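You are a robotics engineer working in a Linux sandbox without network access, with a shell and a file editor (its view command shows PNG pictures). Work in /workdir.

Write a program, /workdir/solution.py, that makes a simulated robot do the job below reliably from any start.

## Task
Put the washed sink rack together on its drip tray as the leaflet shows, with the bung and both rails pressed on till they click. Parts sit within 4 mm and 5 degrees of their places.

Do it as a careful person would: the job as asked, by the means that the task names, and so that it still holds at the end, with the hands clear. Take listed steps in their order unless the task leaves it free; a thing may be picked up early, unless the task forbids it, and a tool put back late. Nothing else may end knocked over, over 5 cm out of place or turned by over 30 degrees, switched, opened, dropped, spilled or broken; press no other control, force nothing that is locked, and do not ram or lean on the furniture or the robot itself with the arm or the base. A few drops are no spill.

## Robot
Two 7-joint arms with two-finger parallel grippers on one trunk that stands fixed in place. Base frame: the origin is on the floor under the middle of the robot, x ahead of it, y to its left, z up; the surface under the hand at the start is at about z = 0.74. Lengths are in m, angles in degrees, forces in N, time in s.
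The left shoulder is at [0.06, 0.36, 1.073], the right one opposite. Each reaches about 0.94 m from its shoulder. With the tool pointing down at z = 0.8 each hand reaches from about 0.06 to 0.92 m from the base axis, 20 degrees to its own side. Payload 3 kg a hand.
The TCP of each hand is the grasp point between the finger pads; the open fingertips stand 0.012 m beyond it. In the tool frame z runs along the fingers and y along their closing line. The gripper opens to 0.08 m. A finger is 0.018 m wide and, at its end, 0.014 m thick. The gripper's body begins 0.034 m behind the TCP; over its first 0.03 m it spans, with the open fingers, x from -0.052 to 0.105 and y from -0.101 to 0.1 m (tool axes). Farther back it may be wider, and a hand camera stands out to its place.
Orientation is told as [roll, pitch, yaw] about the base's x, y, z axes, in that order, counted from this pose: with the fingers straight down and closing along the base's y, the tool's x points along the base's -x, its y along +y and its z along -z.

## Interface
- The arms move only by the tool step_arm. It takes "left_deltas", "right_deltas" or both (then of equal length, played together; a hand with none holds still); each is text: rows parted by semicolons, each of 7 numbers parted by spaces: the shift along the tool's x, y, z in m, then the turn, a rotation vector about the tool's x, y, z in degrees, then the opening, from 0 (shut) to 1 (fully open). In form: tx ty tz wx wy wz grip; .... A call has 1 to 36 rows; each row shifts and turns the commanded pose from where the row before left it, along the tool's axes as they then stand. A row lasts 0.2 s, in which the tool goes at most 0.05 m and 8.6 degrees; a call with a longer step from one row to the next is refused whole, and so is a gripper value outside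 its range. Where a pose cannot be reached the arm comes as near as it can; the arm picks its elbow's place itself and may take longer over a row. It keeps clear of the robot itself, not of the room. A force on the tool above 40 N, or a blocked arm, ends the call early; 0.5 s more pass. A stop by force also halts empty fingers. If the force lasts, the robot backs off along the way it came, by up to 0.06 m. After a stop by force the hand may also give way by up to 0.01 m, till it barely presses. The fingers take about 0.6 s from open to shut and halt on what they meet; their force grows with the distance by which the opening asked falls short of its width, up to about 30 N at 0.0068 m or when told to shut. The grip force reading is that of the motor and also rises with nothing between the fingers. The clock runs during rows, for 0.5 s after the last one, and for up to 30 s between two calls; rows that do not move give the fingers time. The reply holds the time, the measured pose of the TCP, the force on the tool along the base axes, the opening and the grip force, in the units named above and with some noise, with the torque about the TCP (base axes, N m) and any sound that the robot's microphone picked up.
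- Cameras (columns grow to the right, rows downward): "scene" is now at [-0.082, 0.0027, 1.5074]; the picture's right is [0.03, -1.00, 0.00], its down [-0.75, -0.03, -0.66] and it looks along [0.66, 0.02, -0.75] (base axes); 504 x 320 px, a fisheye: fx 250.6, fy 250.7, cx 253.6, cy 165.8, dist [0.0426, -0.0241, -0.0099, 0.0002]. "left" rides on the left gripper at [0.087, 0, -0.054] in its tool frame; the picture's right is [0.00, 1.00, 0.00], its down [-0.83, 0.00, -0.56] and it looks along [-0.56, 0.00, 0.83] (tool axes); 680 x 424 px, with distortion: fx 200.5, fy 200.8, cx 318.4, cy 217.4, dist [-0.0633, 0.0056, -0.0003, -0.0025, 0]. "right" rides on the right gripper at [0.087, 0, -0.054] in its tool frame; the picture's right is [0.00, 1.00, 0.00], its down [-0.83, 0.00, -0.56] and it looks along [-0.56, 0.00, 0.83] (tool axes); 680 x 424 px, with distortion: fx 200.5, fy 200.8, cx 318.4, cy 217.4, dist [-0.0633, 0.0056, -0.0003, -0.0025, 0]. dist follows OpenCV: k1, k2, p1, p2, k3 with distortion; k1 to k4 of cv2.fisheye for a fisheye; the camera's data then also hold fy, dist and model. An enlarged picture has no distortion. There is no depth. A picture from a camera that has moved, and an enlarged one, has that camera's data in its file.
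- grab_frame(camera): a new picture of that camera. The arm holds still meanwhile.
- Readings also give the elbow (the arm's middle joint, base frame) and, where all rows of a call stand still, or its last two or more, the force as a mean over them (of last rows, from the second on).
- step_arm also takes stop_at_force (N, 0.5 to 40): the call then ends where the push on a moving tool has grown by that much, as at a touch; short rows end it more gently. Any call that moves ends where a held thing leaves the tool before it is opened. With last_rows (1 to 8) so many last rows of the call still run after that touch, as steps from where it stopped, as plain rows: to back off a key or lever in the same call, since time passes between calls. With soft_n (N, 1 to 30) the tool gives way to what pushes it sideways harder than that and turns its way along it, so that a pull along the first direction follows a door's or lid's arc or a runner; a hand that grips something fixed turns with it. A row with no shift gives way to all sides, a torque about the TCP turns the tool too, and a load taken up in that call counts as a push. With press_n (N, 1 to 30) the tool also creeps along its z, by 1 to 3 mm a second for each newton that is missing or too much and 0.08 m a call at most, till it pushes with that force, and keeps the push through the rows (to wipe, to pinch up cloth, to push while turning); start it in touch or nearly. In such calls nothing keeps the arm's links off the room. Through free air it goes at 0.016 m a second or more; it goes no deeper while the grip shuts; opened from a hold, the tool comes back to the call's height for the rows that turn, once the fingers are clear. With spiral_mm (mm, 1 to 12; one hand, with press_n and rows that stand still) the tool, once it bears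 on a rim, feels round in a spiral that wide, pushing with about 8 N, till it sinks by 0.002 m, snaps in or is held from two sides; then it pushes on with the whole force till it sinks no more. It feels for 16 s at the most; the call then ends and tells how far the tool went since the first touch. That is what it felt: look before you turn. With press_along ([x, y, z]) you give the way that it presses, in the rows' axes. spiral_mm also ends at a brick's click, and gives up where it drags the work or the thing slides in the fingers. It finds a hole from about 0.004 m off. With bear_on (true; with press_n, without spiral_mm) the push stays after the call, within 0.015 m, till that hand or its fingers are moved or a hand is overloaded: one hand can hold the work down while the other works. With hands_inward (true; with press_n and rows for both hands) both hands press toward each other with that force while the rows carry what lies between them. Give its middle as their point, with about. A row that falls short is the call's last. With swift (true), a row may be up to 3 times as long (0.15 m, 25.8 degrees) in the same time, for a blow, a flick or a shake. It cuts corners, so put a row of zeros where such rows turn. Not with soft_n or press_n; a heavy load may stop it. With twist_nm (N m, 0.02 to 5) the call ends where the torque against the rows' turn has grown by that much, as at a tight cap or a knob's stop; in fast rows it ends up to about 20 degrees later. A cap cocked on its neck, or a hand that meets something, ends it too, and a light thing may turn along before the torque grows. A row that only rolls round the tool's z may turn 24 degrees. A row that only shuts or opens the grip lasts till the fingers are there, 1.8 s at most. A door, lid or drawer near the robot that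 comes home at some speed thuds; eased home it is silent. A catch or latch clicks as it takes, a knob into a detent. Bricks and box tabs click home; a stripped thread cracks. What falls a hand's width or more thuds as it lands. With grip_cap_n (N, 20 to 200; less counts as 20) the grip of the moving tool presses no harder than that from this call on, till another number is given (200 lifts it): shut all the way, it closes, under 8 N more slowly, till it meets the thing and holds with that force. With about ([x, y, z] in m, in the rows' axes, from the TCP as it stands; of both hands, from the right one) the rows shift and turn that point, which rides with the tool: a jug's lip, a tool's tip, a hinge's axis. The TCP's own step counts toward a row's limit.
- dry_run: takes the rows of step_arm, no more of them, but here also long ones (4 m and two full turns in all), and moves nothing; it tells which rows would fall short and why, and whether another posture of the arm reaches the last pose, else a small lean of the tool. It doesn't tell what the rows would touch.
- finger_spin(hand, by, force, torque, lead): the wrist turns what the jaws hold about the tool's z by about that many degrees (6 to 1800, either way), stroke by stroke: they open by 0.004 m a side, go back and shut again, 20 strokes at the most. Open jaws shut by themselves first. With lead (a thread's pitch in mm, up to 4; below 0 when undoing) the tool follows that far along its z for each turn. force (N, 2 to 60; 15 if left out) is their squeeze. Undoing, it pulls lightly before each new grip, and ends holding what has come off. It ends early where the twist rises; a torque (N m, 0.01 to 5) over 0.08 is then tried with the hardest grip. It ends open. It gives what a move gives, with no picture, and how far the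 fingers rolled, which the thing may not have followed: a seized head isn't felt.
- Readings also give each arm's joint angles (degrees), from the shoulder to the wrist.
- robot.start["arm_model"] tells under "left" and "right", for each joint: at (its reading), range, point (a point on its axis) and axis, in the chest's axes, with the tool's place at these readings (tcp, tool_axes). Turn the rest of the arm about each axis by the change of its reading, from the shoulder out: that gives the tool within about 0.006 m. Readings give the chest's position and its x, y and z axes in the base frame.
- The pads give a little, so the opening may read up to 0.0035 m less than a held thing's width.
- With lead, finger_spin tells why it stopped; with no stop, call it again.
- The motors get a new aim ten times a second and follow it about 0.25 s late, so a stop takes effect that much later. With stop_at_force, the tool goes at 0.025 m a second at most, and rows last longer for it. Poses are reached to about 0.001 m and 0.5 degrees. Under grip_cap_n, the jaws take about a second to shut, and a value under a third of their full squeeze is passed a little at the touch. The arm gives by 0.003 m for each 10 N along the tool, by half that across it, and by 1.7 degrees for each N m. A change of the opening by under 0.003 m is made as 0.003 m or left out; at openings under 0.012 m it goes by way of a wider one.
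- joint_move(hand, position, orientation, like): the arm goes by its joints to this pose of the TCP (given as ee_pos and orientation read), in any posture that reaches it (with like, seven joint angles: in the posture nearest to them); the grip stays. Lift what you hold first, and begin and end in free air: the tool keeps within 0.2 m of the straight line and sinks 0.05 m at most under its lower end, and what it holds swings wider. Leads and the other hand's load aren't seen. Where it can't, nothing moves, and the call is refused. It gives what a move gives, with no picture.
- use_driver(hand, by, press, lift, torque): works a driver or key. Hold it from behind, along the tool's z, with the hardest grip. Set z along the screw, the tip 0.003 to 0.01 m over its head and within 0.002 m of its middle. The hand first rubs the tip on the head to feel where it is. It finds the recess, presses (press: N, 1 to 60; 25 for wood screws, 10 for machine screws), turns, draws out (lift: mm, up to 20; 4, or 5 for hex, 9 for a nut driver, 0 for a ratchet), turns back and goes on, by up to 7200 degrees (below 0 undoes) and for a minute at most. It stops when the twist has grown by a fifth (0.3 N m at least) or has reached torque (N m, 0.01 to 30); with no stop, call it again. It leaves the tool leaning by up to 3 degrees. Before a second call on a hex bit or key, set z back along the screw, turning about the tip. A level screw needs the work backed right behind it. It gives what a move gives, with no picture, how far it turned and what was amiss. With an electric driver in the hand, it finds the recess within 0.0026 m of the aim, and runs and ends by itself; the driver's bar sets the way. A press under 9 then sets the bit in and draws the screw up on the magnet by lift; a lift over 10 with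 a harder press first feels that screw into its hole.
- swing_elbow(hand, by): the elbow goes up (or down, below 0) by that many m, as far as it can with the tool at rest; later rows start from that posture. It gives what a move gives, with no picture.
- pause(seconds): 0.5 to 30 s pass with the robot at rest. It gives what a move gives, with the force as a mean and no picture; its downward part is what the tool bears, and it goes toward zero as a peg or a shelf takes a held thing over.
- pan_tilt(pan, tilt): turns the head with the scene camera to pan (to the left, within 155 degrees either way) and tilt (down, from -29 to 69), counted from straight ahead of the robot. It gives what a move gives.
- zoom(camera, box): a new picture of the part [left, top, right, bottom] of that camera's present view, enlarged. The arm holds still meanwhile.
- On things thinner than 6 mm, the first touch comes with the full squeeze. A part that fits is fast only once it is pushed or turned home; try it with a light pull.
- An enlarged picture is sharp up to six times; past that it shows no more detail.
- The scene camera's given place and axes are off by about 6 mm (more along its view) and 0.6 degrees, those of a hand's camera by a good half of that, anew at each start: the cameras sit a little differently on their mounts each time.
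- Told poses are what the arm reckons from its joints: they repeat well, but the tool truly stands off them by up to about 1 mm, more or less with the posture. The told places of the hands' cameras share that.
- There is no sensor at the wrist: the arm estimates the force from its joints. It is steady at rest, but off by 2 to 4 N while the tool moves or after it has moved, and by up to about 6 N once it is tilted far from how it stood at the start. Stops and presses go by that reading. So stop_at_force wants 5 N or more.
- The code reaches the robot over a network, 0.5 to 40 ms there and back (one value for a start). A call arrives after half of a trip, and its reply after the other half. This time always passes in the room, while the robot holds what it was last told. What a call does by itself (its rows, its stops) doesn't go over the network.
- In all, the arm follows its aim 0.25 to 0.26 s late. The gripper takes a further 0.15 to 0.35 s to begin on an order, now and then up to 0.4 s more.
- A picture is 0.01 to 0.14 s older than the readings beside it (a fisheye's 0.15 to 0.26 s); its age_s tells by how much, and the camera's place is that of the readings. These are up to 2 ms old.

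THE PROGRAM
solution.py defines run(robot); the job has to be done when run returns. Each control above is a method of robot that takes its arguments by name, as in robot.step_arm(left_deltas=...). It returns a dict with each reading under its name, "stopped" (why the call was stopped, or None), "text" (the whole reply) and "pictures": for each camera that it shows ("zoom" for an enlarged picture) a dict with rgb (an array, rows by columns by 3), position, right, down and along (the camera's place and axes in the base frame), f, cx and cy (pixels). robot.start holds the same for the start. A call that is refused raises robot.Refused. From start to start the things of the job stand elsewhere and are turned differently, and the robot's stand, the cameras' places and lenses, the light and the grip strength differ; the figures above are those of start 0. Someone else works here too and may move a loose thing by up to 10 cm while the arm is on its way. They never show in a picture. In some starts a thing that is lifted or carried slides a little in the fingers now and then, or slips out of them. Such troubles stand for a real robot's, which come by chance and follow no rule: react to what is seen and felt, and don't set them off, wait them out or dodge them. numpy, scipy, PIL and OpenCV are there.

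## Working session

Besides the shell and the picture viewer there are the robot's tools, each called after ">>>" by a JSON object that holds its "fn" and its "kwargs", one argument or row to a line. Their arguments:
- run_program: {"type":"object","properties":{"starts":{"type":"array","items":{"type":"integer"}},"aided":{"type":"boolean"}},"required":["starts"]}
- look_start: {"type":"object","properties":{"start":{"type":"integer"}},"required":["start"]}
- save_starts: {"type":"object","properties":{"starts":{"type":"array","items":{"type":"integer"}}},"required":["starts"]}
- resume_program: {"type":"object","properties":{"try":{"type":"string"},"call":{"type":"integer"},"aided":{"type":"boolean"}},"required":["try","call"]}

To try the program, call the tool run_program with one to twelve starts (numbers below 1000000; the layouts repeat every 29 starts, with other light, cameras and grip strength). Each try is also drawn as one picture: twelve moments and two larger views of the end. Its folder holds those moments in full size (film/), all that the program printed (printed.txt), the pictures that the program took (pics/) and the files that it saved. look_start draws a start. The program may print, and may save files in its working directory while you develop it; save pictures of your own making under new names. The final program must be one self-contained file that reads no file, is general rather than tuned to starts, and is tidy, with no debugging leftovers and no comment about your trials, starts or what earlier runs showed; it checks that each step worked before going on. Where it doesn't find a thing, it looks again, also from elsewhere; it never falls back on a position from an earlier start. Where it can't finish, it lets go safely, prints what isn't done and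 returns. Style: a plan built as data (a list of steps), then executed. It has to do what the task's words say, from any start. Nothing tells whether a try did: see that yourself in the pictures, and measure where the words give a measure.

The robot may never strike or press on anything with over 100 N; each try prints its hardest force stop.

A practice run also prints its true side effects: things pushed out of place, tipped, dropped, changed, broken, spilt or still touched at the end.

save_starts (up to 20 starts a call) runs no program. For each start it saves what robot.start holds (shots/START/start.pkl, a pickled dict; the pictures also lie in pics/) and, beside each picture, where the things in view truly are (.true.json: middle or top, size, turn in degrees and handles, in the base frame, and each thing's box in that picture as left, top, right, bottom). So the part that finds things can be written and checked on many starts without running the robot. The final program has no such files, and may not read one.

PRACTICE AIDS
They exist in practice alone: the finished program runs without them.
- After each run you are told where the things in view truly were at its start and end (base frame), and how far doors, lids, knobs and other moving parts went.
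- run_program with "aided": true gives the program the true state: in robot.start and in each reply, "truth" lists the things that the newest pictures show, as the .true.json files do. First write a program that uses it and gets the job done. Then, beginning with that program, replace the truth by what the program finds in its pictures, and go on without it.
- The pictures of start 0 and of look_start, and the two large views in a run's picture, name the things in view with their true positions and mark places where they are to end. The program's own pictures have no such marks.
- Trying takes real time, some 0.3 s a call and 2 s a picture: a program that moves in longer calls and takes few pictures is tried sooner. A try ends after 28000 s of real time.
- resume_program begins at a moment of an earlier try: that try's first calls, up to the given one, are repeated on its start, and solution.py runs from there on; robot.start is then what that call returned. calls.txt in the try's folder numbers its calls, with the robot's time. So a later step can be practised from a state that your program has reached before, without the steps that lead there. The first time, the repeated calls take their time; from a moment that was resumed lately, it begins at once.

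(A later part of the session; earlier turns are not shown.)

```bash
cd /workdir; wc -l src/*.py; cat src/c_seeing.py
```

```text
   95 src/a_poses.py
  263 src/b_shapes.py
  380 src/c_seeing.py
  157 src/d_arms.py
  118 src/e_planning.py
  259 src/f_scene.py
  407 src/g_job.py
 1679 total

# --------------------------------------------------------------------------- seeing

CELL = 2.0


class Picture:
    """An undistorted picture of a hand's camera."""

    def __init__(self, shot, arm):
        self.rgb = cv2.GaussianBlur(shot["rgb"].astype(np.float32), (0, 0), 0.9)
        self.told_focus, self.centre = shot["f"], np.array([shot["cx"], shot["cy"]])
        self.size = np.array(self.rgb.shape[1::-1])
        self.arm, self.hand = arm, np.r_[HAND_BODY[:1], finger_boxes(arm.opening)]
        self.tool = camera_pose(shot) @ inv(arm.told_mount)
        self.tool[:3, 3] = arm.pose[:3, 3]
        self.maps = {}

    @property
    def camera(self):
        return self.tool @ self.arm.mount

    @property
    def focus(self):
        return self.told_focus * self.arm.zoom

    def pixels(self, points):
        local = moved(inv(self.camera), points)
        scale = self.focus / np.maximum(local[..., 2], 1.0)
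        return np.stack([self.centre[i] + local[..., i] * scale for i in (0, 1)], -1)

    def inside(self, pixels, margin=0):
        x, y = pixels[..., 0], pixels[..., 1]
        return (x >= margin) & (y >= margin) & (x <= self.size[0] - 1 - margin) & (y <= self.size[1] - 1 - margin)

    def lookup(self, image, pixels, outside, *channel):
        column, row = (np.clip(pixels[..., i] + 0.5, 0, self.size[i] - 1).astype(int) for i in (0, 1))
        return np.where(self.inside(pixels), image[(row, column, *channel)], outside)

    def plan(self, image, corner, cells, outside):
        """The image as it lies on a level grid of CELL-sized cells that begins at `corner`."""
        grid = np.c_[CELL * X, CELL * Y, corner - self.camera[:3, 3]]
        lens = np.array([[self.focus, 0, self.centre[0]], [0, self.focus, self.centre[1]], [0, 0, 1]])
        return cv2.warpPerspective(image, lens @ self.camera[:3, :3].T @ grid, cells,
                                   flags=cv2.INTER_NEAREST | cv2.WARP_INVERSE_MAP, borderValue=outside)

    def sample(self, pixels):
        return cv2.remap(self.rgb, pixels.astype(np.float32), None, cv2.INTER_CUBIC, borderMode=cv2.BORDER_REPLICATE)

    def behind_hand(self, points):
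        return behind_boxes(points, self.camera[:3, 3], self.hand, self.tool, 2.5)

    def mask(self, boxes, pose):
        """The pixels that these boxes cover."""
        mask = np.zeros(self.rgb.shape[:2], np.uint8)
        for box in boxes:
            corners = moved(pose, list(itertools.product(*zip(box[:3] - 2, box[3:] + 2))))
            outline = np.clip(self.pixels(corners), -3e4, 3e4).astype(np.int32)
            cv2.fillConvexPoly(mask, cv2.convexHull(outline), 1)
        return mask > 0

    def tint(self, colour):
        """How well each pixel fits a colour, judged against the table's; undecided on the hand."""
        if colour not in self.maps:
            logs = np.log((self.rgb + 6) / (self.arm.table_colour + 6))
            red, blue, light = logs[..., 0] - logs[..., 1], logs[..., 2] - logs[..., 1], logs[..., 1]
            cold = blue - red
            margins = {"blue": [(cold - 0.5) / 0.06],
                       "red": [(red - 0.35) / 0.06],
                       "wood": [(-cold - 0.1) / 0.04, (0.3 - red) / 0.05, (light + 0.1) / 0.1],
                       "white": [(cold - 0.15) / 0.04, (0.55 - cold) / 0.05, (light - 0.15) / 0.1],
                       "steel": [(cold - 0.15) / 0.05, (0.55 - cold) / 0.05]}[colour]
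            fits = 0.5 + 0.5 * np.tanh(np.min(margins, axis=0))
            self.maps[colour] = np.where(self.mask(self.hand, self.tool), 0.45, fits).astype(np.float32)
        return self.maps[colour]

    def unexplained(self, colour, known):
        """The tint, undecided where a known thing accounts for it or may hide it."""
        tint = self.tint(colour).copy()
        for thing in known:
            covered = self.mask(thing.shape.boxes, thing.pose)
            tint[covered] = 0.45 if thing.shape.colour == colour else np.maximum(tint[covered], 0.45)
        return tint

    def edge_map(self, blur):
        """Nearness to an edge, for eight directions of it."""
        if blur not in self.maps:
            slope_x, slope_y = (cv2.Sobel(self.rgb, -1, *order) / 8 for order in ((1, 0), (0, 1)))
            whole, layers = np.sqrt((slope_x ** 2 + slope_y ** 2).sum(2)), []
            disc = cv2.getStructuringElement(cv2.MORPH_ELLIPSE, (2 * blur - 1,) * 2)
            for angle in np.arange(8) * np.pi / 8:
                slope = norm(slope_y * np.cos(angle) - slope_x * np.sin(angle), axis=2)
                strength = (slope / (whole + 1e-3)) ** 6 * slope ** 2 / (slope ** 2 + (4 * np.median(whole)) ** 2)
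                layers.append(cv2.GaussianBlur(cv2.dilate(strength, disc), (0, 0), blur / 2))
            self.maps[blur] = np.dstack(layers).astype(np.float16)
        return self.maps[blur]


def model_edges(thing, picture, others):
    """The thing's edge points that the picture should show, and the ways along and across each."""
    shape, eye, turn = thing.shape, picture.camera[:3, 3], thing.pose[:3, :3]
    points, along = moved(thing.pose, shape.points), shape.tangents @ turn.T
    across = np.cross(along, points - eye)
    apart = np.maximum(norm(across, axis=1), 2 * np.abs(shape.radii) + 1e-6)
    across = unit(across)
    points = points + across * (shape.radii / np.sqrt(1 - (shape.radii / apart) ** 2))[:, None]
    if shape.bright_top:
        across *= -np.sign(dot(shape.faces[:, 1] @ turn.T, across))[:, None]
    sight = unit(eye - points)
    facing = dot(shape.faces @ turn.T, sight[:, None]).max(1) > 0.1
    seen = (facing | (shape.radii != 0)) & picture.inside(picture.pixels(points), 5)
    seen &= np.abs(dot(along, sight)) < 0.96
    seen[seen] = ~picture.behind_hand(points[seen])
    for other in [thing] + [other for other in others if other is not thing]:
        if seen.any():
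            grow = -0.3 if other is thing else 0.7
            bounds = np.r_[other.shape.low, other.shape.high][None]
            near = seen.copy()
            near[seen] = behind_boxes(points[seen], eye, bounds, other.pose, 1)
            seen[near] = ~behind_boxes(points[near], eye, other.shape.boxes, other.pose, grow)
    return points[seen], along[seen], across[seen]


def edge_offers(picture, points, along, across, reach, rising):
    """For each point the strongest edges within `reach` across it: offsets, weights, mm per pixel.

    With `rising`, only edges count at which the picture gets brighter along `across`.
    """
    pixels = picture.pixels(points)
    tangent = unit(picture.pixels(points + 0.1 * along) - pixels)
    normal = tangent[:, ::-1] * (1, -1)
    scale = dot(picture.pixels(points + 0.1 * across) - pixels, normal) / 0.1
    normal, scale = normal * np.sign(scale)[:, None], np.abs(scale)
    span = np.minimum(reach * scale + 2, 90)
    steps = int(np.clip(2 * span.max(), 8, 70))
    ticks = np.arange(-steps, steps + 1) * (span / steps)[:, None]
    lines = pixels[:, None] + ticks[..., None] * normal[:, None]
    profile = np.mean([picture.sample(lines + aside * tangent[:, None]) for aside in range(-2, 3)], axis=0)
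    tick = (span / steps)[:, None]
    change = profile[:, 2:] - profile[:, :-2]
    slope = np.sqrt(dot(change, change)) / (2 * tick)
    before, peak, after = slope[:, :-2], slope[:, 1:-1], slope[:, 2:]
    where = ticks[:, 2:-2] + tick * (before - after) / (2 * np.minimum(before - 2 * peak + after, -1e-6))
    floor = np.clip(3 * np.quantile(slope, 0.25), 1.2, 3.0)
    weight = np.where((peak > before) & (peak >= after), peak ** 2 / (peak ** 2 + (1.3 * floor) ** 2), 0)
    weight *= (peak > floor) * (0.7 + 0.3 * peak / peak.max(1, keepdims=True).clip(1e-6))
    if rising:
        weight *= dot(change[:, 1:-1], np.ones(3)) > 0
    best = np.argsort(-weight, axis=1)[:, :8]
    return np.take_along_axis(where, best, 1) / scale[:, None], np.take_along_axis(weight, best, 1), 1 / scale


@dataclass
class Fit:
    """A move, and the share and the number of the model's edge points that the pictures bear out."""
    move: np.ndarray
    support: float = 0.0
    count: int = 0


def best_shift(slopes, offsets, weights, spread, reach):
    """Searches all over `spread` for the move that puts the most points on edges."""
    random = np.random.default_rng(0)
    some = random.permutation(len(slopes))[:400]
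    slopes, offsets, weights = (values[some].astype(np.float32) for values in (slopes, offsets, weights))
    misses = -0.5 * (np.linspace(-reach, reach, 121, dtype=np.float32) - offsets[..., None]) ** 2
    rows, to_cells = 121 * np.arange(len(some), dtype=np.int32), slopes.T.copy() * np.float32(60 / reach)
    travel = np.sqrt((slopes ** 2).mean(0)) + 1e-9
    moves = random.uniform(-2.2, 2.2, (4000, 6)) * spread
    moves[0] = 0
    for blur in np.geomspace(max(reach / 7, 0.5), 0.3, 5):
        table = (weights[..., None] * np.exp(misses / np.float32(blur ** 2))).max(1)
        table[:, [0, -1]] = 0
        cells = np.clip(np.einsum("ij,jk->ik", moves.astype(np.float32), to_cells) + 60.5, 0, 120).astype(np.int32)
        scores = table.take(cells + rows).mean(1) - 0.004 * ((moves / spread) ** 2).sum(1)
        best = moves[np.argsort(-scores)[:60]]
        noise = random.normal(size=(1440, 6)) * np.minimum(0.5 * blur / travel, 0.5 * spread)
        moves = np.r_[best, np.repeat(best, 24, axis=0) + noise]
    return best[0]


def fit(group, pictures, spread, others=(), about=None):
    """The move that lays the edges of a group of things on those in the pictures.

    `spread` tells how far off the group may be: three shifts and three turns in the frame `about`.
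    """
    about = upright_at(group[0].pose) if about is None else about
    spread = np.maximum(spread, 1e-3)
    radius = max(norm(thing.corners - about[:3, 3], axis=1).max() for thing in group)
    wide = np.clip(2.5 * np.hypot(spread[:3].max(), np.radians(spread[3:].max()) * radius), 2, 16)
    move, rest = np.zeros(6), [other for other in others if other not in group]
    for stage, reach in enumerate((wide, 2.0, 1.2)):
        trial = [Thing(thing.kind, about @ twist(move) @ inv(about) @ thing.pose) for thing in group]
        parts = []
        for picture, thing in itertools.product(pictures, trial):
            points, along, across = model_edges(thing, picture, trial + rest)
            if len(points):
                way = across @ about[:3, :3]
                slopes = np.c_[way, np.radians(np.cross(moved(inv(about), points) - move[:3], way))]
                parts.append((slopes, *edge_offers(picture, points, along, across, reach, thing.shape.bright_top)))
        if sum(len(part[0]) for part in parts) < 12:
            return Fit(np.eye(4))
        slopes, offsets, weights, pixel = map(np.concatenate, zip(*parts))
        if stage == 0:
            move = best_shift(slopes, offsets, weights, spread, reach)
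            continue
        step = np.zeros(6)
        for blur in (0.6, 0.5, 0.4, 0.3) if stage == 1 else (0.35, 0.3, 0.25, 0.25):
            blur = np.hypot(blur, 0.45 * pixel)
            near = weights * np.exp(-0.5 * ((offsets - (slopes @ step)[:, None]) / blur[:, None]) ** 2)
            total = near.sum(1) + 1e-9
            trusted = slopes.T * total / (total + 0.25) / (1.0 + (2 * pixel) ** 2)
            pull = trusted @ ((near * offsets).sum(1) / total)
            step = np.linalg.solve(trusted @ slopes + np.diag(spread ** -2.0), pull - move / spread ** 2)
        move = move + step
    return Fit(about @ twist(move) @ inv(about), np.minimum(total, 1).mean(), len(total))


def best_fit(group, pictures, tries, others, about=None, margin=0.04):
    """Fits from several starts, each a move and a spread; a later one has to be better by `margin`."""
    best, rest = None, [other for other in others if other not in group]
    for lead, spread in tries:
        found = fit([Thing(thing.kind, lead @ thing.pose) for thing in group], pictures, spread, rest, about)
        if not best or (found.support > best.support + margin and found.count > 0.7 * best.count):
            best = Fit(found.move @ lead, found.support, found.count)
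    return best


def near_and_far(*spread):
    return [(np.eye(4), times * np.array(spread)) for times in (1, 3)]


def rod_slide(rod, picture):
    """The move along its axis that lays the rod's nearer end on the first edge across it, or None."""
    eye = moved(inv(rod.pose), picture.camera[:3, 3])
    way, ticks = np.sign(eye[0]), np.arange(-25, 25, 0.2)
    angles = np.arctan2(eye[2], eye[1]) + np.radians(np.linspace(-45, 45, 9))
    arc = np.c_[np.full(9, way * (ROD_HALF - ROD_CHAMFER)), ROD_RADIUS * np.cos(angles), ROD_RADIUS * np.sin(angles)]
    colours = picture.sample(picture.pixels(moved(rod.pose, arc + way * ticks[:, None, None] * X)))
    slope = np.median(norm(colours[4:] - colours[:-4], axis=2), axis=1)
    peaks = np.flatnonzero((slope[:-1] > max(slope.max() / 4, 11)) & (slope[:-1] >= slope[1:]))
    return shift(*way * ticks[peaks[0] + 2] * rod.pose[:3, 0]) if len(peaks) else None


def locate(part, picture, tries, others, about=None, margin=0.04):
    """Fits one part in a close picture."""
    found = best_fit([part], [picture], tries, others, about, margin)
    if part.kind != "rod":
        return found
    slide = rod_slide(Thing("rod", found.move @ part.pose), picture)
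    note("  slide", None if slide is None else slide[:3, 3])  #dev
    return Fit(found.move) if slide is None else Fit(slide @ found.move, found.support, found.count)


def colour_share(thing, pictures, others=()):
    """How much of the thing's place shows its colour, where nothing else is in the way."""
    shares = []
    for picture in pictures:
        points = moved(thing.pose, thing.shape.probes)
        seen = picture.inside(picture.pixels(points)) & ~picture.behind_hand(points)
        for other in others:
            if other is not thing:
                seen &= ~behind_boxes(points, picture.camera[:3, 3], other.shape.boxes, other.pose, 0)
        shares.extend(picture.lookup(picture.tint(thing.shape.colour), picture.pixels(points[seen]), 0))
    return np.mean(shares) if len(shares) else 0.0


def poses_by_colour(shape, pictures, area, stance, turns, known):
    """The poses in `area` (x range, y range) where the pictures show the shape's colour, with their scores."""
    size, (low, high) = norm(shape.high - shape.low), np.transpose(area)
    corner, cells = low - size, tuple(int(count) for count in (high - low + 2 * size) / CELL + 2)
    axes = [np.arange(*limits, 4.0 if size < 400 else 6.0) for limits in area]
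    places = np.stack(np.meshgrid(*axes, [0.0]), -1).reshape(-1, 3)
    core = moved(stance, shape.probes[norm(shape.probes - shape.middle, axis=1).argmin()])
    views = [(picture, picture.unexplained(shape.colour, known)) for picture in pictures]
    hits = np.array([picture.lookup(cv2.dilate(tint, np.ones((5, 5))), picture.pixels(places + core[2] * Z), 0.45)
                     for picture, tint in views])
    places, hits = places[hits.max(0) > 0.6], hits.mean(0)[hits.max(0) > 0.6]

    @functools.cache
    def tint_plan(height):
        return np.mean([picture.plan(tint, np.r_[corner, height], cells, 0.45) for picture, tint in views], axis=0)

    def tint_at(spots):
        first, steps = (np.round(values[:, :2] / CELL).astype(int) @ (1, cells[0])
                        for values in (places - (*corner, 0), np.array(spots)))
        return np.mean([tint_plan(2 * round(spot[2] / 2)).take(first + step) for spot, step in zip(spots, steps)], 0)

    # A small thing has other colours round it.
    circle = [spin(Z, turn)[:3, 0] * 0.7 * size + TABLE * Z for turn in range(0, 360, 45)]
    around = tint_at(circle) / 2 * (size < 300)
    order = np.argsort(around - hits)[:2500]
    places, around = places[order], around[order]
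    poses = np.array([spin(Z, turn) @ shift(-core[0], -core[1]) @ stance for turn in turns])
    colour = np.array([tint_at(moved(pose, shape.probes)) for pose in poses]) - around
    turn_of, place_of = np.unravel_index(np.argsort(-colour.ravel())[:2000], colour.shape)
    poses = poses[turn_of]
    poses[:, :3, 3] += places[place_of]
    return poses, colour[turn_of, place_of]


def edge_scores(shape, poses, pictures):
    """For each pose, how near the shape's edges come to those in the pictures; what they don't show counts as 0.3."""
    some = spread_out(shape.points, 90)
    rotate = poses[:, :3, :3].transpose(0, 2, 1)
    points, along = shape.points[some] @ rotate + poses[:, None, :3, 3], shape.tangents[some] @ rotate
    faces, gain = [shape.faces[some, i] @ rotate for i in (0, 1)], np.zeros(len(poses))
    for picture in pictures:
        shown = picture.inside(picture.pixels(points[:, :12])).any(1)
        if shown.any():
            sight = picture.camera[:3, 3] - points[shown]
            facing = np.maximum(*(dot(face[shown], sight) for face in faces)) >= 0
            outline = points[shown] - unit(np.cross(along[shown], sight)) * shape.radii[some, None]
            pixels = picture.pixels(outline)
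            way = picture.pixels(outline + along[shown]) - pixels
            direction = np.round(np.arctan2(way[..., 1], way[..., 0]) * 8 / np.pi).astype(int) % 8
            blur = int(np.clip(2.2 * picture.focus / np.median(norm(sight[:, :12], axis=2)), 2, 8))
            nearness = picture.lookup(picture.edge_map(blur), pixels, 0.3, direction)
            gain[shown] += (facing * (nearness - 0.3)).sum(1) / facing.sum(1).clip(1)
    return gain / len(pictures)


def likely_poses(kind, pictures, area, stance, turns, count, known=()):
    """A few distinct poses that fit the kind's colour and edges best."""
    shape, chosen = SHAPES[kind], []
    poses, colour = poses_by_colour(shape, pictures, area, stance, turns, known)
    if len(poses):
        for pose in poses[np.argsort(-colour - edge_scores(shape, poses, pictures))]:
            if all(norm(moved(pose - other, shape.probes[:4]), axis=1).max() > 12 for other in chosen):
                chosen.append(pose)
                if len(chosen) == count:
                    break
    return chosen


def table_colour(pictures):
    grid = np.stack(np.meshgrid(np.arange(520, 900, 6), np.arange(-550, 700, 6), [TABLE]), -1).reshape(-1, 3)
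    samples = []
    for picture in pictures:
        pixels = picture.pixels(grid)
        column, row = pixels[picture.inside(pixels)].astype(int).T
        samples.extend(picture.rgb[row, column])
    samples = np.array(samples)
    warmth = np.log((samples[:, 0] + 6) / (samples[:, 2] + 6))
    return np.median(samples[warmth > np.quantile(warmth, 0.6)], axis=0)


def calibrate(arm, tray, pictures):
    """Corrects the camera's mount and focus and the tray's pose; gives how far the worst view was off before."""
    sightings, worst = [], 0.0
    for picture in pictures:
        found = fit([tray], [picture], np.array([3, 3, 3, 0.5, 0.5, 0.7]))
        if found.count > 150 and found.support > 0.35:
            pose = found.move @ tray.pose
            points, along, across = model_edges(Thing("tray", pose), picture, ())
            worst = max(worst, norm(moved(inv(found.move), points) - points, axis=1).mean())
            offsets, weights, pixel = edge_offers(picture, points, along, across, 1.2, rising=True)
            weights *= np.exp(-0.5 * (offsets / 0.5) ** 2)
            offset = offsets[np.arange(len(points)), weights.argmax(1)]
            sightings.append((picture.tool, moved(inv(pose), points), across @ pose[:3, :3],
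                              moved(inv(picture.camera), points + offset[:, None] * across),
                              weights.max(1) / np.hypot(0.5, pixel)))
    if len(sightings) < 2:
        return np.inf

    def tray_pose(values):
        return tray.pose @ twist([*values[7:9], 0, 0, 0, values[9]])

    def misses(values):
        result = [values[:7] / (3, 3, 3, 0.5, 0.5, 0.5, 0.005)]
        for tool, points, across, seen, weight in sightings:
            camera = inv(tray_pose(values)) @ tool @ arm.mount @ twist(values[:6])
            rays = moved(camera, seen * (1, 1, 1 + values[6]))
            result.append(dot(rays - points, across) * weight)
        return np.concatenate(result)

    values = least_squares(misses, np.zeros(10), loss="soft_l1", x_scale="jac").x
    arm.mount, arm.zoom = arm.mount @ twist(values[:6]), arm.zoom * (1 + values[6])
    tray.pose = tray_pose(values)
    return worst
```

```bash
cd /workdir; cat src/f_scene.py; cat dev/t_survey.py; cat dev/off.py
```

```text
# ---------------------------------------------------------------------------- scene

WORKTOP = ((490, 990), (-560, 720))
BEHIND_WORKTOP = ((880, 1150), (-300, 500))
TALLEST = TABLE + 125

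# How far off a thing may be, in three shifts and three turns: on the table, anywhere, and between the pads.
FLAT, FREE, HELD = np.array([[1, 1, 0, 0, 0, 1], [1, 1, 1, 0.5, 0.5, 0.5], [1.5, 0.4, 1.5, 0.8, 1.5, 0.4]])

# A part may slide down this far in the fingers.
SAG = 15

# The heights over the table at which a dropped part may come to lie.
LEVELS = (2, 16, 50)

# Target, distance, yaw and lean of each arm's looks over the table.
SURVEY = {
    "right": [((730, 70, TABLE), 290, 25, 10), ((760, 20, TABLE), 270, 85, 12), ((760, -290, TABLE), 300, 75, 0),
              ((740, -240, TABLE), 330, 0, 0), ((760, -220, TABLE), 300, -60, 0), ((700, 50, TABLE), 300, -35, 6)],
    "left": [((760, 130, TABLE), 290, -25, 8), ((700, 140, TABLE), 300, 45, 6), ((760, 450, TABLE), 330, 0, 0),
             ((770, 230, TABLE), 280, -85, 5)]}

# What is to be found on the table, the most striking things first.
STOCK = ("leaflet", "holder", "end", "end", "divider", "bung", "block", "rail", "rail", "rest")

# How each kind rests on the table, and the turns about the vertical at which to look for it.
STANCES = {"rod": shift(z=ROD_RADIUS), "hoop": shift(z=3) @ spin(X, 90), "leaflet": spin(Y, 25)}
TURNS = {"tray": range(0, 360, 2), "leaflet": range(-32, 33, 4), "holder": range(0, 180, 8),
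         "end": range(0, 360, 4), "divider": range(0, 180, 8), "rail": range(0, 180, 4), "bung": [0],
         "block": range(0, 180, 6), "rest": range(0, 180, 3), "rod": range(0, 180, 2), "hoop": range(0, 360, 6)}

# The parts that a support carries at first, and where.
CARRIED = {"block": ("hoop", [shift(0, way * BLOCK_PITCH / 2, 4) for way in (1, -1)]),
           "rest": ("rod", [shift(i * REST_PITCH, 0, 19) @ spin(Z, 90) for i in range(-3, 4)])}


def search(kind, pictures, known, area=WORKTOP):
    """A thing of this kind that is not yet known, or None."""
    spread, count, rounds, least = 3 * FLAT, 4, 4, 0.38
    if kind == "tray":
        spread, count, rounds, least = np.array([4, 4, 3, 0.4, 0.4, 2]), 10, 1, 0.62
    if kind == "leaflet":
        spread, area = np.array([4, 6, 0, 0, 2, 2]), BEHIND_WORKTOP
    stance, ruled_out = shift(z=TABLE) @ STANCES.get(kind, np.eye(4)), list(known)
    for _ in range(rounds):
        offers = []
        for pose in likely_poses(kind, pictures, area, stance, TURNS[kind], count, ruled_out):
            found = fit([Thing(kind, pose)], pictures, spread, known)
            thing = Thing(kind, found.move @ pose)
            offers.append((found.support + colour_share(thing, pictures, known) / 2, found, thing))
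        if not offers:
            break
        score, found, thing = max(offers, key=lambda offer: offer[0])
        note("search", kind, thing.pose[:3, 3], round(heading(thing.pose)), round(score, 2), round(found.support, 2), found.count)  #dev
        if found.support > least and score > 0.75 and found.count > 60:
            return thing
        ruled_out.append(thing)
    return None


def search_near(lost, pictures, known, dropped):
    """Where a thing has got to, or None. One that was dropped may lie on others, and askew."""
    kind, area = lost.kind, [(value - 160, value + 160) for value in lost.middle[:2]]
    guesses, offers = [lost.pose], []
    for level in LEVELS if dropped else (0,):
        stance = shift(z=TABLE + level) @ STANCES.get(kind, np.eye(4))
        guesses += likely_poses(kind, pictures, area, stance, TURNS[kind], 3, known)
    for pose in guesses:
        thing = Thing(kind, pose)
        for spread in (np.array([3, 3, 4, 2, 2, 2]), FREE) if dropped else (3 * FLAT,):
            found = fit([thing], pictures, spread, known, shift(*thing.middle))
            thing.pose = found.move @ thing.pose
        share = colour_share(thing, pictures, known)
        note("  offer", kind, untwist(thing.pose), found.support, share, found.count)  #dev
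        if found.support > 0.42 and share > 0.5 and found.count > 60 and thing.cloud[:, 2].min() > TABLE - 3:
            offers.append((found.support + share / 2, thing))
    return max(offers, key=lambda offer: offer[0])[1] if offers else None


def without_rods(group):
    """The outlines of shiny rods are too faint to locate a group by."""
    return [thing for thing in group if thing.kind != "rod"]


@dataclass
class Load:
    """A part in a hand: how it was gripped, its pose in the tool's frame now and at first, and where it came from."""
    arm: Arm
    part: Thing
    grip: Grip
    hold: np.ndarray
    first_hold: np.ndarray
    origin: np.ndarray

    @property
    def pose(self):
        return self.arm.pose @ self.hold

    def tool_for(self, pose):
        return pose @ inv(self.hold)

    def height_over(self, pose):
        return (self.pose - pose)[2, 3]


class Workplace:
    """The arms, what they know of the table, and how they get about over it."""

    def __init__(self, robot):
        self.arms = {side: Arm(robot, side) for side in ("right", "left")}
        self.things, self.placed = [], {}
        self.dropped, self.confirmed = [], []
        self.active = self.load = None

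    def loose(self, *kinds):
        return [thing for thing in self.things if thing.kind in kinds and thing not in self.placed.values()]

    def without(self, *left_out):
        return [thing for thing in self.things if thing not in left_out]

    def with_riders(self, thing):
        """The thing and all that moves with it."""
        if thing.kind == "tray":
            return list(self.placed.values())
        kind, slots = CARRIED.get(thing.kind, (None, []))
        return [thing] + [part for part in self.loose(kind)
                          if any(norm((thing.pose @ slot - part.pose)[:3, 3]) < 12 for slot in slots)]

    def room_at(self, tool, opening):
        """The room round the hand and its load, even if that sags."""
        if not self.load:
            return room_round(np.r_[HAND_BODY, finger_boxes(opening)], tool, self.things).min()
        others, load = self.without(self.load.part), self.load
        return min(room_round(np.r_[HAND_BODY, finger_boxes(load.grip.width)], tool, others).min(),
                   *(room_round(load.part.shape.boxes, shift(z=-sag) @ tool @ load.hold, others).min()
                     for sag in (0, SAG)))

    def travel(self, arm, target):
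        """Up, across and down: an empty hand over everything, a load no higher than needed."""
        lowest = max(arm.aim[2, 3], target[2, 3])
        if not self.load and norm((target - arm.aim)[:2, 3]) > 40:
            lowest = max(lowest, TALLEST + 15)
        for top in lowest + np.arange(0, 250, 8):
            start, end = (shift(z=top - pose[2, 3]) @ pose for pose in (arm.aim, target))
            if all(self.room_at(tool, arm.grip) > 6 for tool in [start, *arm.line(start, end, 14)]):
                break
        arm.go(start, end, target, pace=25 if self.load else 40)

    def park(self, arm):
        self.travel(arm, tool_pose((480, 470 * arm.sign, 1020), 0))

    def use(self, arm):
        """Gets the other arm out of the way."""
        if self.active is not arm:
            self.park(self.arms["left" if arm.side == "right" else "right"])
            self.active = arm

    def look_from(self, arm, pose):
        self.use(arm)
        arm.grip = 80.0
        self.travel(arm, pose)
        return arm.look()

    def look_all_over(self, arm, nearer=0):
        return [self.look_from(arm, shift(-nearer, nearer * arm.sign / 2) @ arm.view(*view))
                for view in SURVEY[arm.side]]

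    def meet_tray(self, arm):
        """Looks over the table until the tray is found and has served to true the arm's camera."""
        for nearer in (0, 40, 80):
            pictures = self.look_all_over(arm, nearer)
            arm.table_colour = table_colour(pictures)
            for picture in pictures:
                arm.mount, arm.zoom = arm.told_mount, 1.0
                tray = search("tray", [picture], [])
                if tray:
                    tray.pose = shift(z=TABLE - tray.pose[2, 3]) @ upright_at(tray.pose)
                    if any(calibrate(arm, tray, pictures) < 1.5 for _ in range(4)):
                        note("calibrated", arm.side, tray.pose[:3, 3], heading(tray.pose), untwist(inv(arm.told_mount) @ arm.mount), arm.zoom)  #dev
                        return tray, pictures
        raise Trouble("the tray is not to be seen")

    def survey(self):
        pictures = {}
        for side, arm in self.arms.items():
            tray, pictures[side] = self.meet_tray(arm)
        self.things, self.placed = [tray], {"tray": tray}
        missed = [kind for kind in STOCK if not self.add(search(kind, pictures["right"] + pictures["left"], self.things))]
        for kind in missed:
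            self.add(self.find(kind, self.things))

    def add(self, thing):
        """Takes note of a thing that was found, and of the parts that it carries."""
        if thing:
            kind, slots = CARRIED.get(thing.kind, (None, []))
            self.things += [thing] + [Thing(kind, thing.pose @ slot) for slot in slots]
        return thing

    def find(self, kind, known):
        """Looks all over for a thing, from new places; gives it or None."""
        for nearer, arm in itertools.product((30, 70), self.arms.values()):
            thing = search(kind, self.look_all_over(arm, nearer), known)
            if thing:
                return thing
        return None

    def find_again(self, lost):
        """Looks for a thing that is not where it was thought to be: round that place, then all over."""
        note("LOST", lost.kind, lost.pose[:3, 3])  #dev
        group = self.with_riders(lost)
        arm, known, pictures = self.arms["left" if lost.middle[1] > 60 else "right"], self.without(*group), []
        for turns in ((45, -40), (95, 5)):
            for turn in turns:
                pictures.append(self.look_from(arm, arm.over(lost.middle, arm.easy_yaw(lost.pose) + turn * arm.sign)))
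            thing = search_near(lost, pictures, known, lost in self.dropped)
            show(pictures[-1], known + [thing] * bool(thing))  #dev
            if thing:
                break
        thing = thing or self.find(lost.kind, known)
        if not thing:
            self.things.remove(lost)
            return
        if norm(thing.middle - lost.middle) < 5:
            self.confirmed.append(lost)
        self.move(group, thing.pose @ inv(lost.pose))

    @staticmethod
    def move(group, move):
        for thing in group:
            thing.pose = move @ thing.pose

    def nothing_moved(self, picture):
        """Checks the things in a wide picture, and finds again those that are gone."""
        gone = []
        for thing in [self.placed["tray"], *self.loose(*STOCK[1:])]:
            shown = picture.inside(picture.pixels(thing.corners)).mean()
            if shown >= 0.25 and thing not in self.confirmed:
                group = self.with_riders(thing)
                found = fit(without_rods(group), [picture], np.array([2, 2, 0.4, 0, 0, 0.8]), self.things)
                note("  sees", thing.kind, shown, untwist(inv(thing.pose) @ found.move @ thing.pose)[[0, 1, 5]], found.support, found.count, colour_share(thing, [picture], self.things))  #dev
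                if found.count > 50 and found.support < 0.34:
                    gone.append(thing)
                elif found.count > 150 and found.support > 0.5 and shown == 1:
                    self.move(group, shift(z=-found.move[2, 3]) @ found.move)
        show(picture, self.things)  #dev
        for thing in gone:
            self.find_again(thing)
        return not gone

    def follow_rack(self, picture, spot):
        """The tray lies loose, so the rack may have slid a little."""
        rack = list(self.placed.values())
        self.move(rack, shift(z=TABLE - rack[0].pose[2, 3]))
        found = best_fit(without_rods(rack), [picture], near_and_far(1, 1, 0.4, 0, 0, 0.25), self.things,
                         shift(*spot), margin=0.01)
        note("rack", moved(found.move, spot) - spot, heading(found.move), (found.move @ rack[0].pose)[:2, 3], found.support, found.count)  #dev
        if found.support > 0.45 and found.count > 60:
            self.move(rack, found.move)
exec(open('/workdir/dev/off.py').read())
LOG=[]
def note(*a): LOG.append(a)
for run in sys.argv[1:]:
    s,arms,pics=survey_of(run); t0=time.time(); LOG.clear()
    for side in ('right','left'):
        arm=arms[side]; P=pics[side]; arm.table_colour=table_colour(P)
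        for i,p in enumerate(P):
            tray=search('tray',[p],[])
            if tray: break
        tray.pose = shift(z=TABLE - tray.pose[2, 3]) @ upright_at(tray.pose)
        assert any(calibrate(arm,tray,P)<1.5 for k in range(4))
    t1=time.time(); known=[tray]; T=truth(s%29); out=[]; worst=[0,0]; n0=len(LOG); sup=1
    for k in STOCK:
        t=search(k,pics['right']+pics['left'],known)
        if not t: out.append('MISSED '+k); continue
        sup=min(sup,LOG[-1][-2])
        kk,slots=CARRIED.get(k,(None,[])); new=[t]+[Thing(kk,t.pose@x) for x in slots]; known+=new
        for t in new:
            c=[u for u in T if u.kind==t.kind]
            if c:
                u=min(c,key=lambda u:norm(u.pose[:2,3]-t.pose[:2,3])); d=norm(u.pose[:2,3]-t.pose[:2,3]); m=360 if t.kind=='end' else 180
                a=abs((heading(u.pose)-heading(t.pose)+m/2)%m-m/2)*(t.kind!='bung')
                if d>4 or a>3: out.append('%s %.0f %.0f'%(t.kind,d,a))
                else: worst=np.maximum(worst,[d,a])
    print(run,'%.0f+%.0fs'%(t1-t0,time.time()-t1),'extra rounds',len(LOG)-n0-10,'sup',sup,worst,out,flush=True)
import sys,glob,json,time,pickle
sys.path.insert(0,"/workdir/dev"); from build import source; exec(source(True))
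np.set_printoptions(precision=2,suppress=True,linewidth=170)
def truth(s):
    T={}
    for c in ('scene','right','left'):
        for t in json.load(open(f'/workdir/shots/{s}/pics/000_{c}.true.json'))['things']: T[(t['name'],tuple(t['centre']))]=t
    K={'rack end':'end','rack rod':'rod','plate hoop':'hoop','chopstick holder':'holder','cross divider':'divider','drain bung':'bung','clamp rail':'rail'}
    return [Thing(K[t['name']],shift(t['centre'][0]*1000,t['centre'][1]*1000,{'rack rod':759,'plate hoop':744}.get(t['name'],740))@spin(Z,t['yaw']+90*(-1 if t['name']=='rack rod' else 1))) for t in T.values()]
def survey_data(run):
    s=int(run.split('start')[1])
    class R: start=pickle.load(open(f'/workdir/shots/{s}/start.pkl','rb'))
    arms={h:Arm(R,h) for h in('left','right')}; pics={h:[] for h in arms}
    for (h,p0,p1),fn in zip(pickle.load(open(f'/workdir/runs/{run}/log.pkl','rb')),sorted(glob.glob(f'/workdir/runs/{run}/pics/*zoom.png'))):
        j=json.load(open(fn[:-4]+'.json')); j['rgb']=cv2.imread(fn)[:,:,::-1]; arms[h].pose=p0; pics[h].append(Picture(j,arms[h]))
    return s,arms,pics
def overlay(pic,things,scale=1):
    im=np.clip(pic.rgb,0,255).astype(np.uint8)[:,:,::-1].copy()
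    if scale!=1: im=cv2.resize(im,None,fx=scale,fy=scale,interpolation=cv2.INTER_CUBIC)
    for t in things:
        P,_,_=model_edges(t,pic,things)
        for u,v in (pic.pixels(P)+.5)*scale-.5: cv2.circle(im,(int(u*8),int(v*8)),5,(0,255,0),-1,cv2.LINE_AA,3)
    return cv2.rotate(im,cv2.ROTATE_180)
def sheet(fn,ims,cols):
    H,W=ims[0].shape[:2]; M=np.zeros((-(-len(ims)//cols)*H,cols*W,3),np.uint8)
    for k,i in enumerate(ims): M[k//cols*H:k//cols*H+i.shape[0],k%cols*W:k%cols*W+i.shape[1]]=i[:H,:W]
    cv2.imwrite(fn,M)
def note(*a): print(*a)
def show(*a): pass
_calls=[0]
class _A: pass
def pic_name(run,n):
    ps=sorted(int(f[-7:-4]) for f in glob.glob(f'/workdir/runs/{run}/p_*.pkl')); zs=sorted(glob.glob(f'/workdir/runs/{run}/pics/*_zoom.png'))
    return zs[-len(ps):][ps.index(n)][:-4]
def load_pic(run,n,arm=None):
    d=pickle.load(open(f'/workdir/runs/{run}/p_{n:03d}.pkl','rb')); fn=pic_name(run,n)
    if arm is None: arm=_A(); vars(arm).update(d)
    else: arm.pose,arm.opening=d['pose'],d['opening']
    j=json.load(open(fn+'.json')); j['rgb']=cv2.imread(fn+'.png')[:,:,::-1]; return Picture(j,arm)
def load_things(run,n,tag=''): return [Thing(k,p) for k,p in pickle.load(open(f'/workdir/runs/{run}/t_{n:03d}{tag}.pkl','rb'))]
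def survey_of(run):
    if run.startswith('012'): return survey_data(run)
    s=int(run.split('start')[1]); ns=sorted(int(f[-7:-4]) for f in glob.glob(f'/workdir/runs/{run}/p_*.pkl'))[:10]
    arms={}; pics={'right':[],'left':[]}
    for n in ns:
        d=pickle.load(open(f'/workdir/runs/{run}/p_{n:03d}.pkl','rb')); h=d['side']
        if h not in arms: arms[h]=_A(); vars(arms[h]).update(d); arms[h].mount=d['told_mount']; arms[h].zoom=1.0
        pics[h].append(load_pic(run,n,arms[h]))
    return s,arms,pics
```

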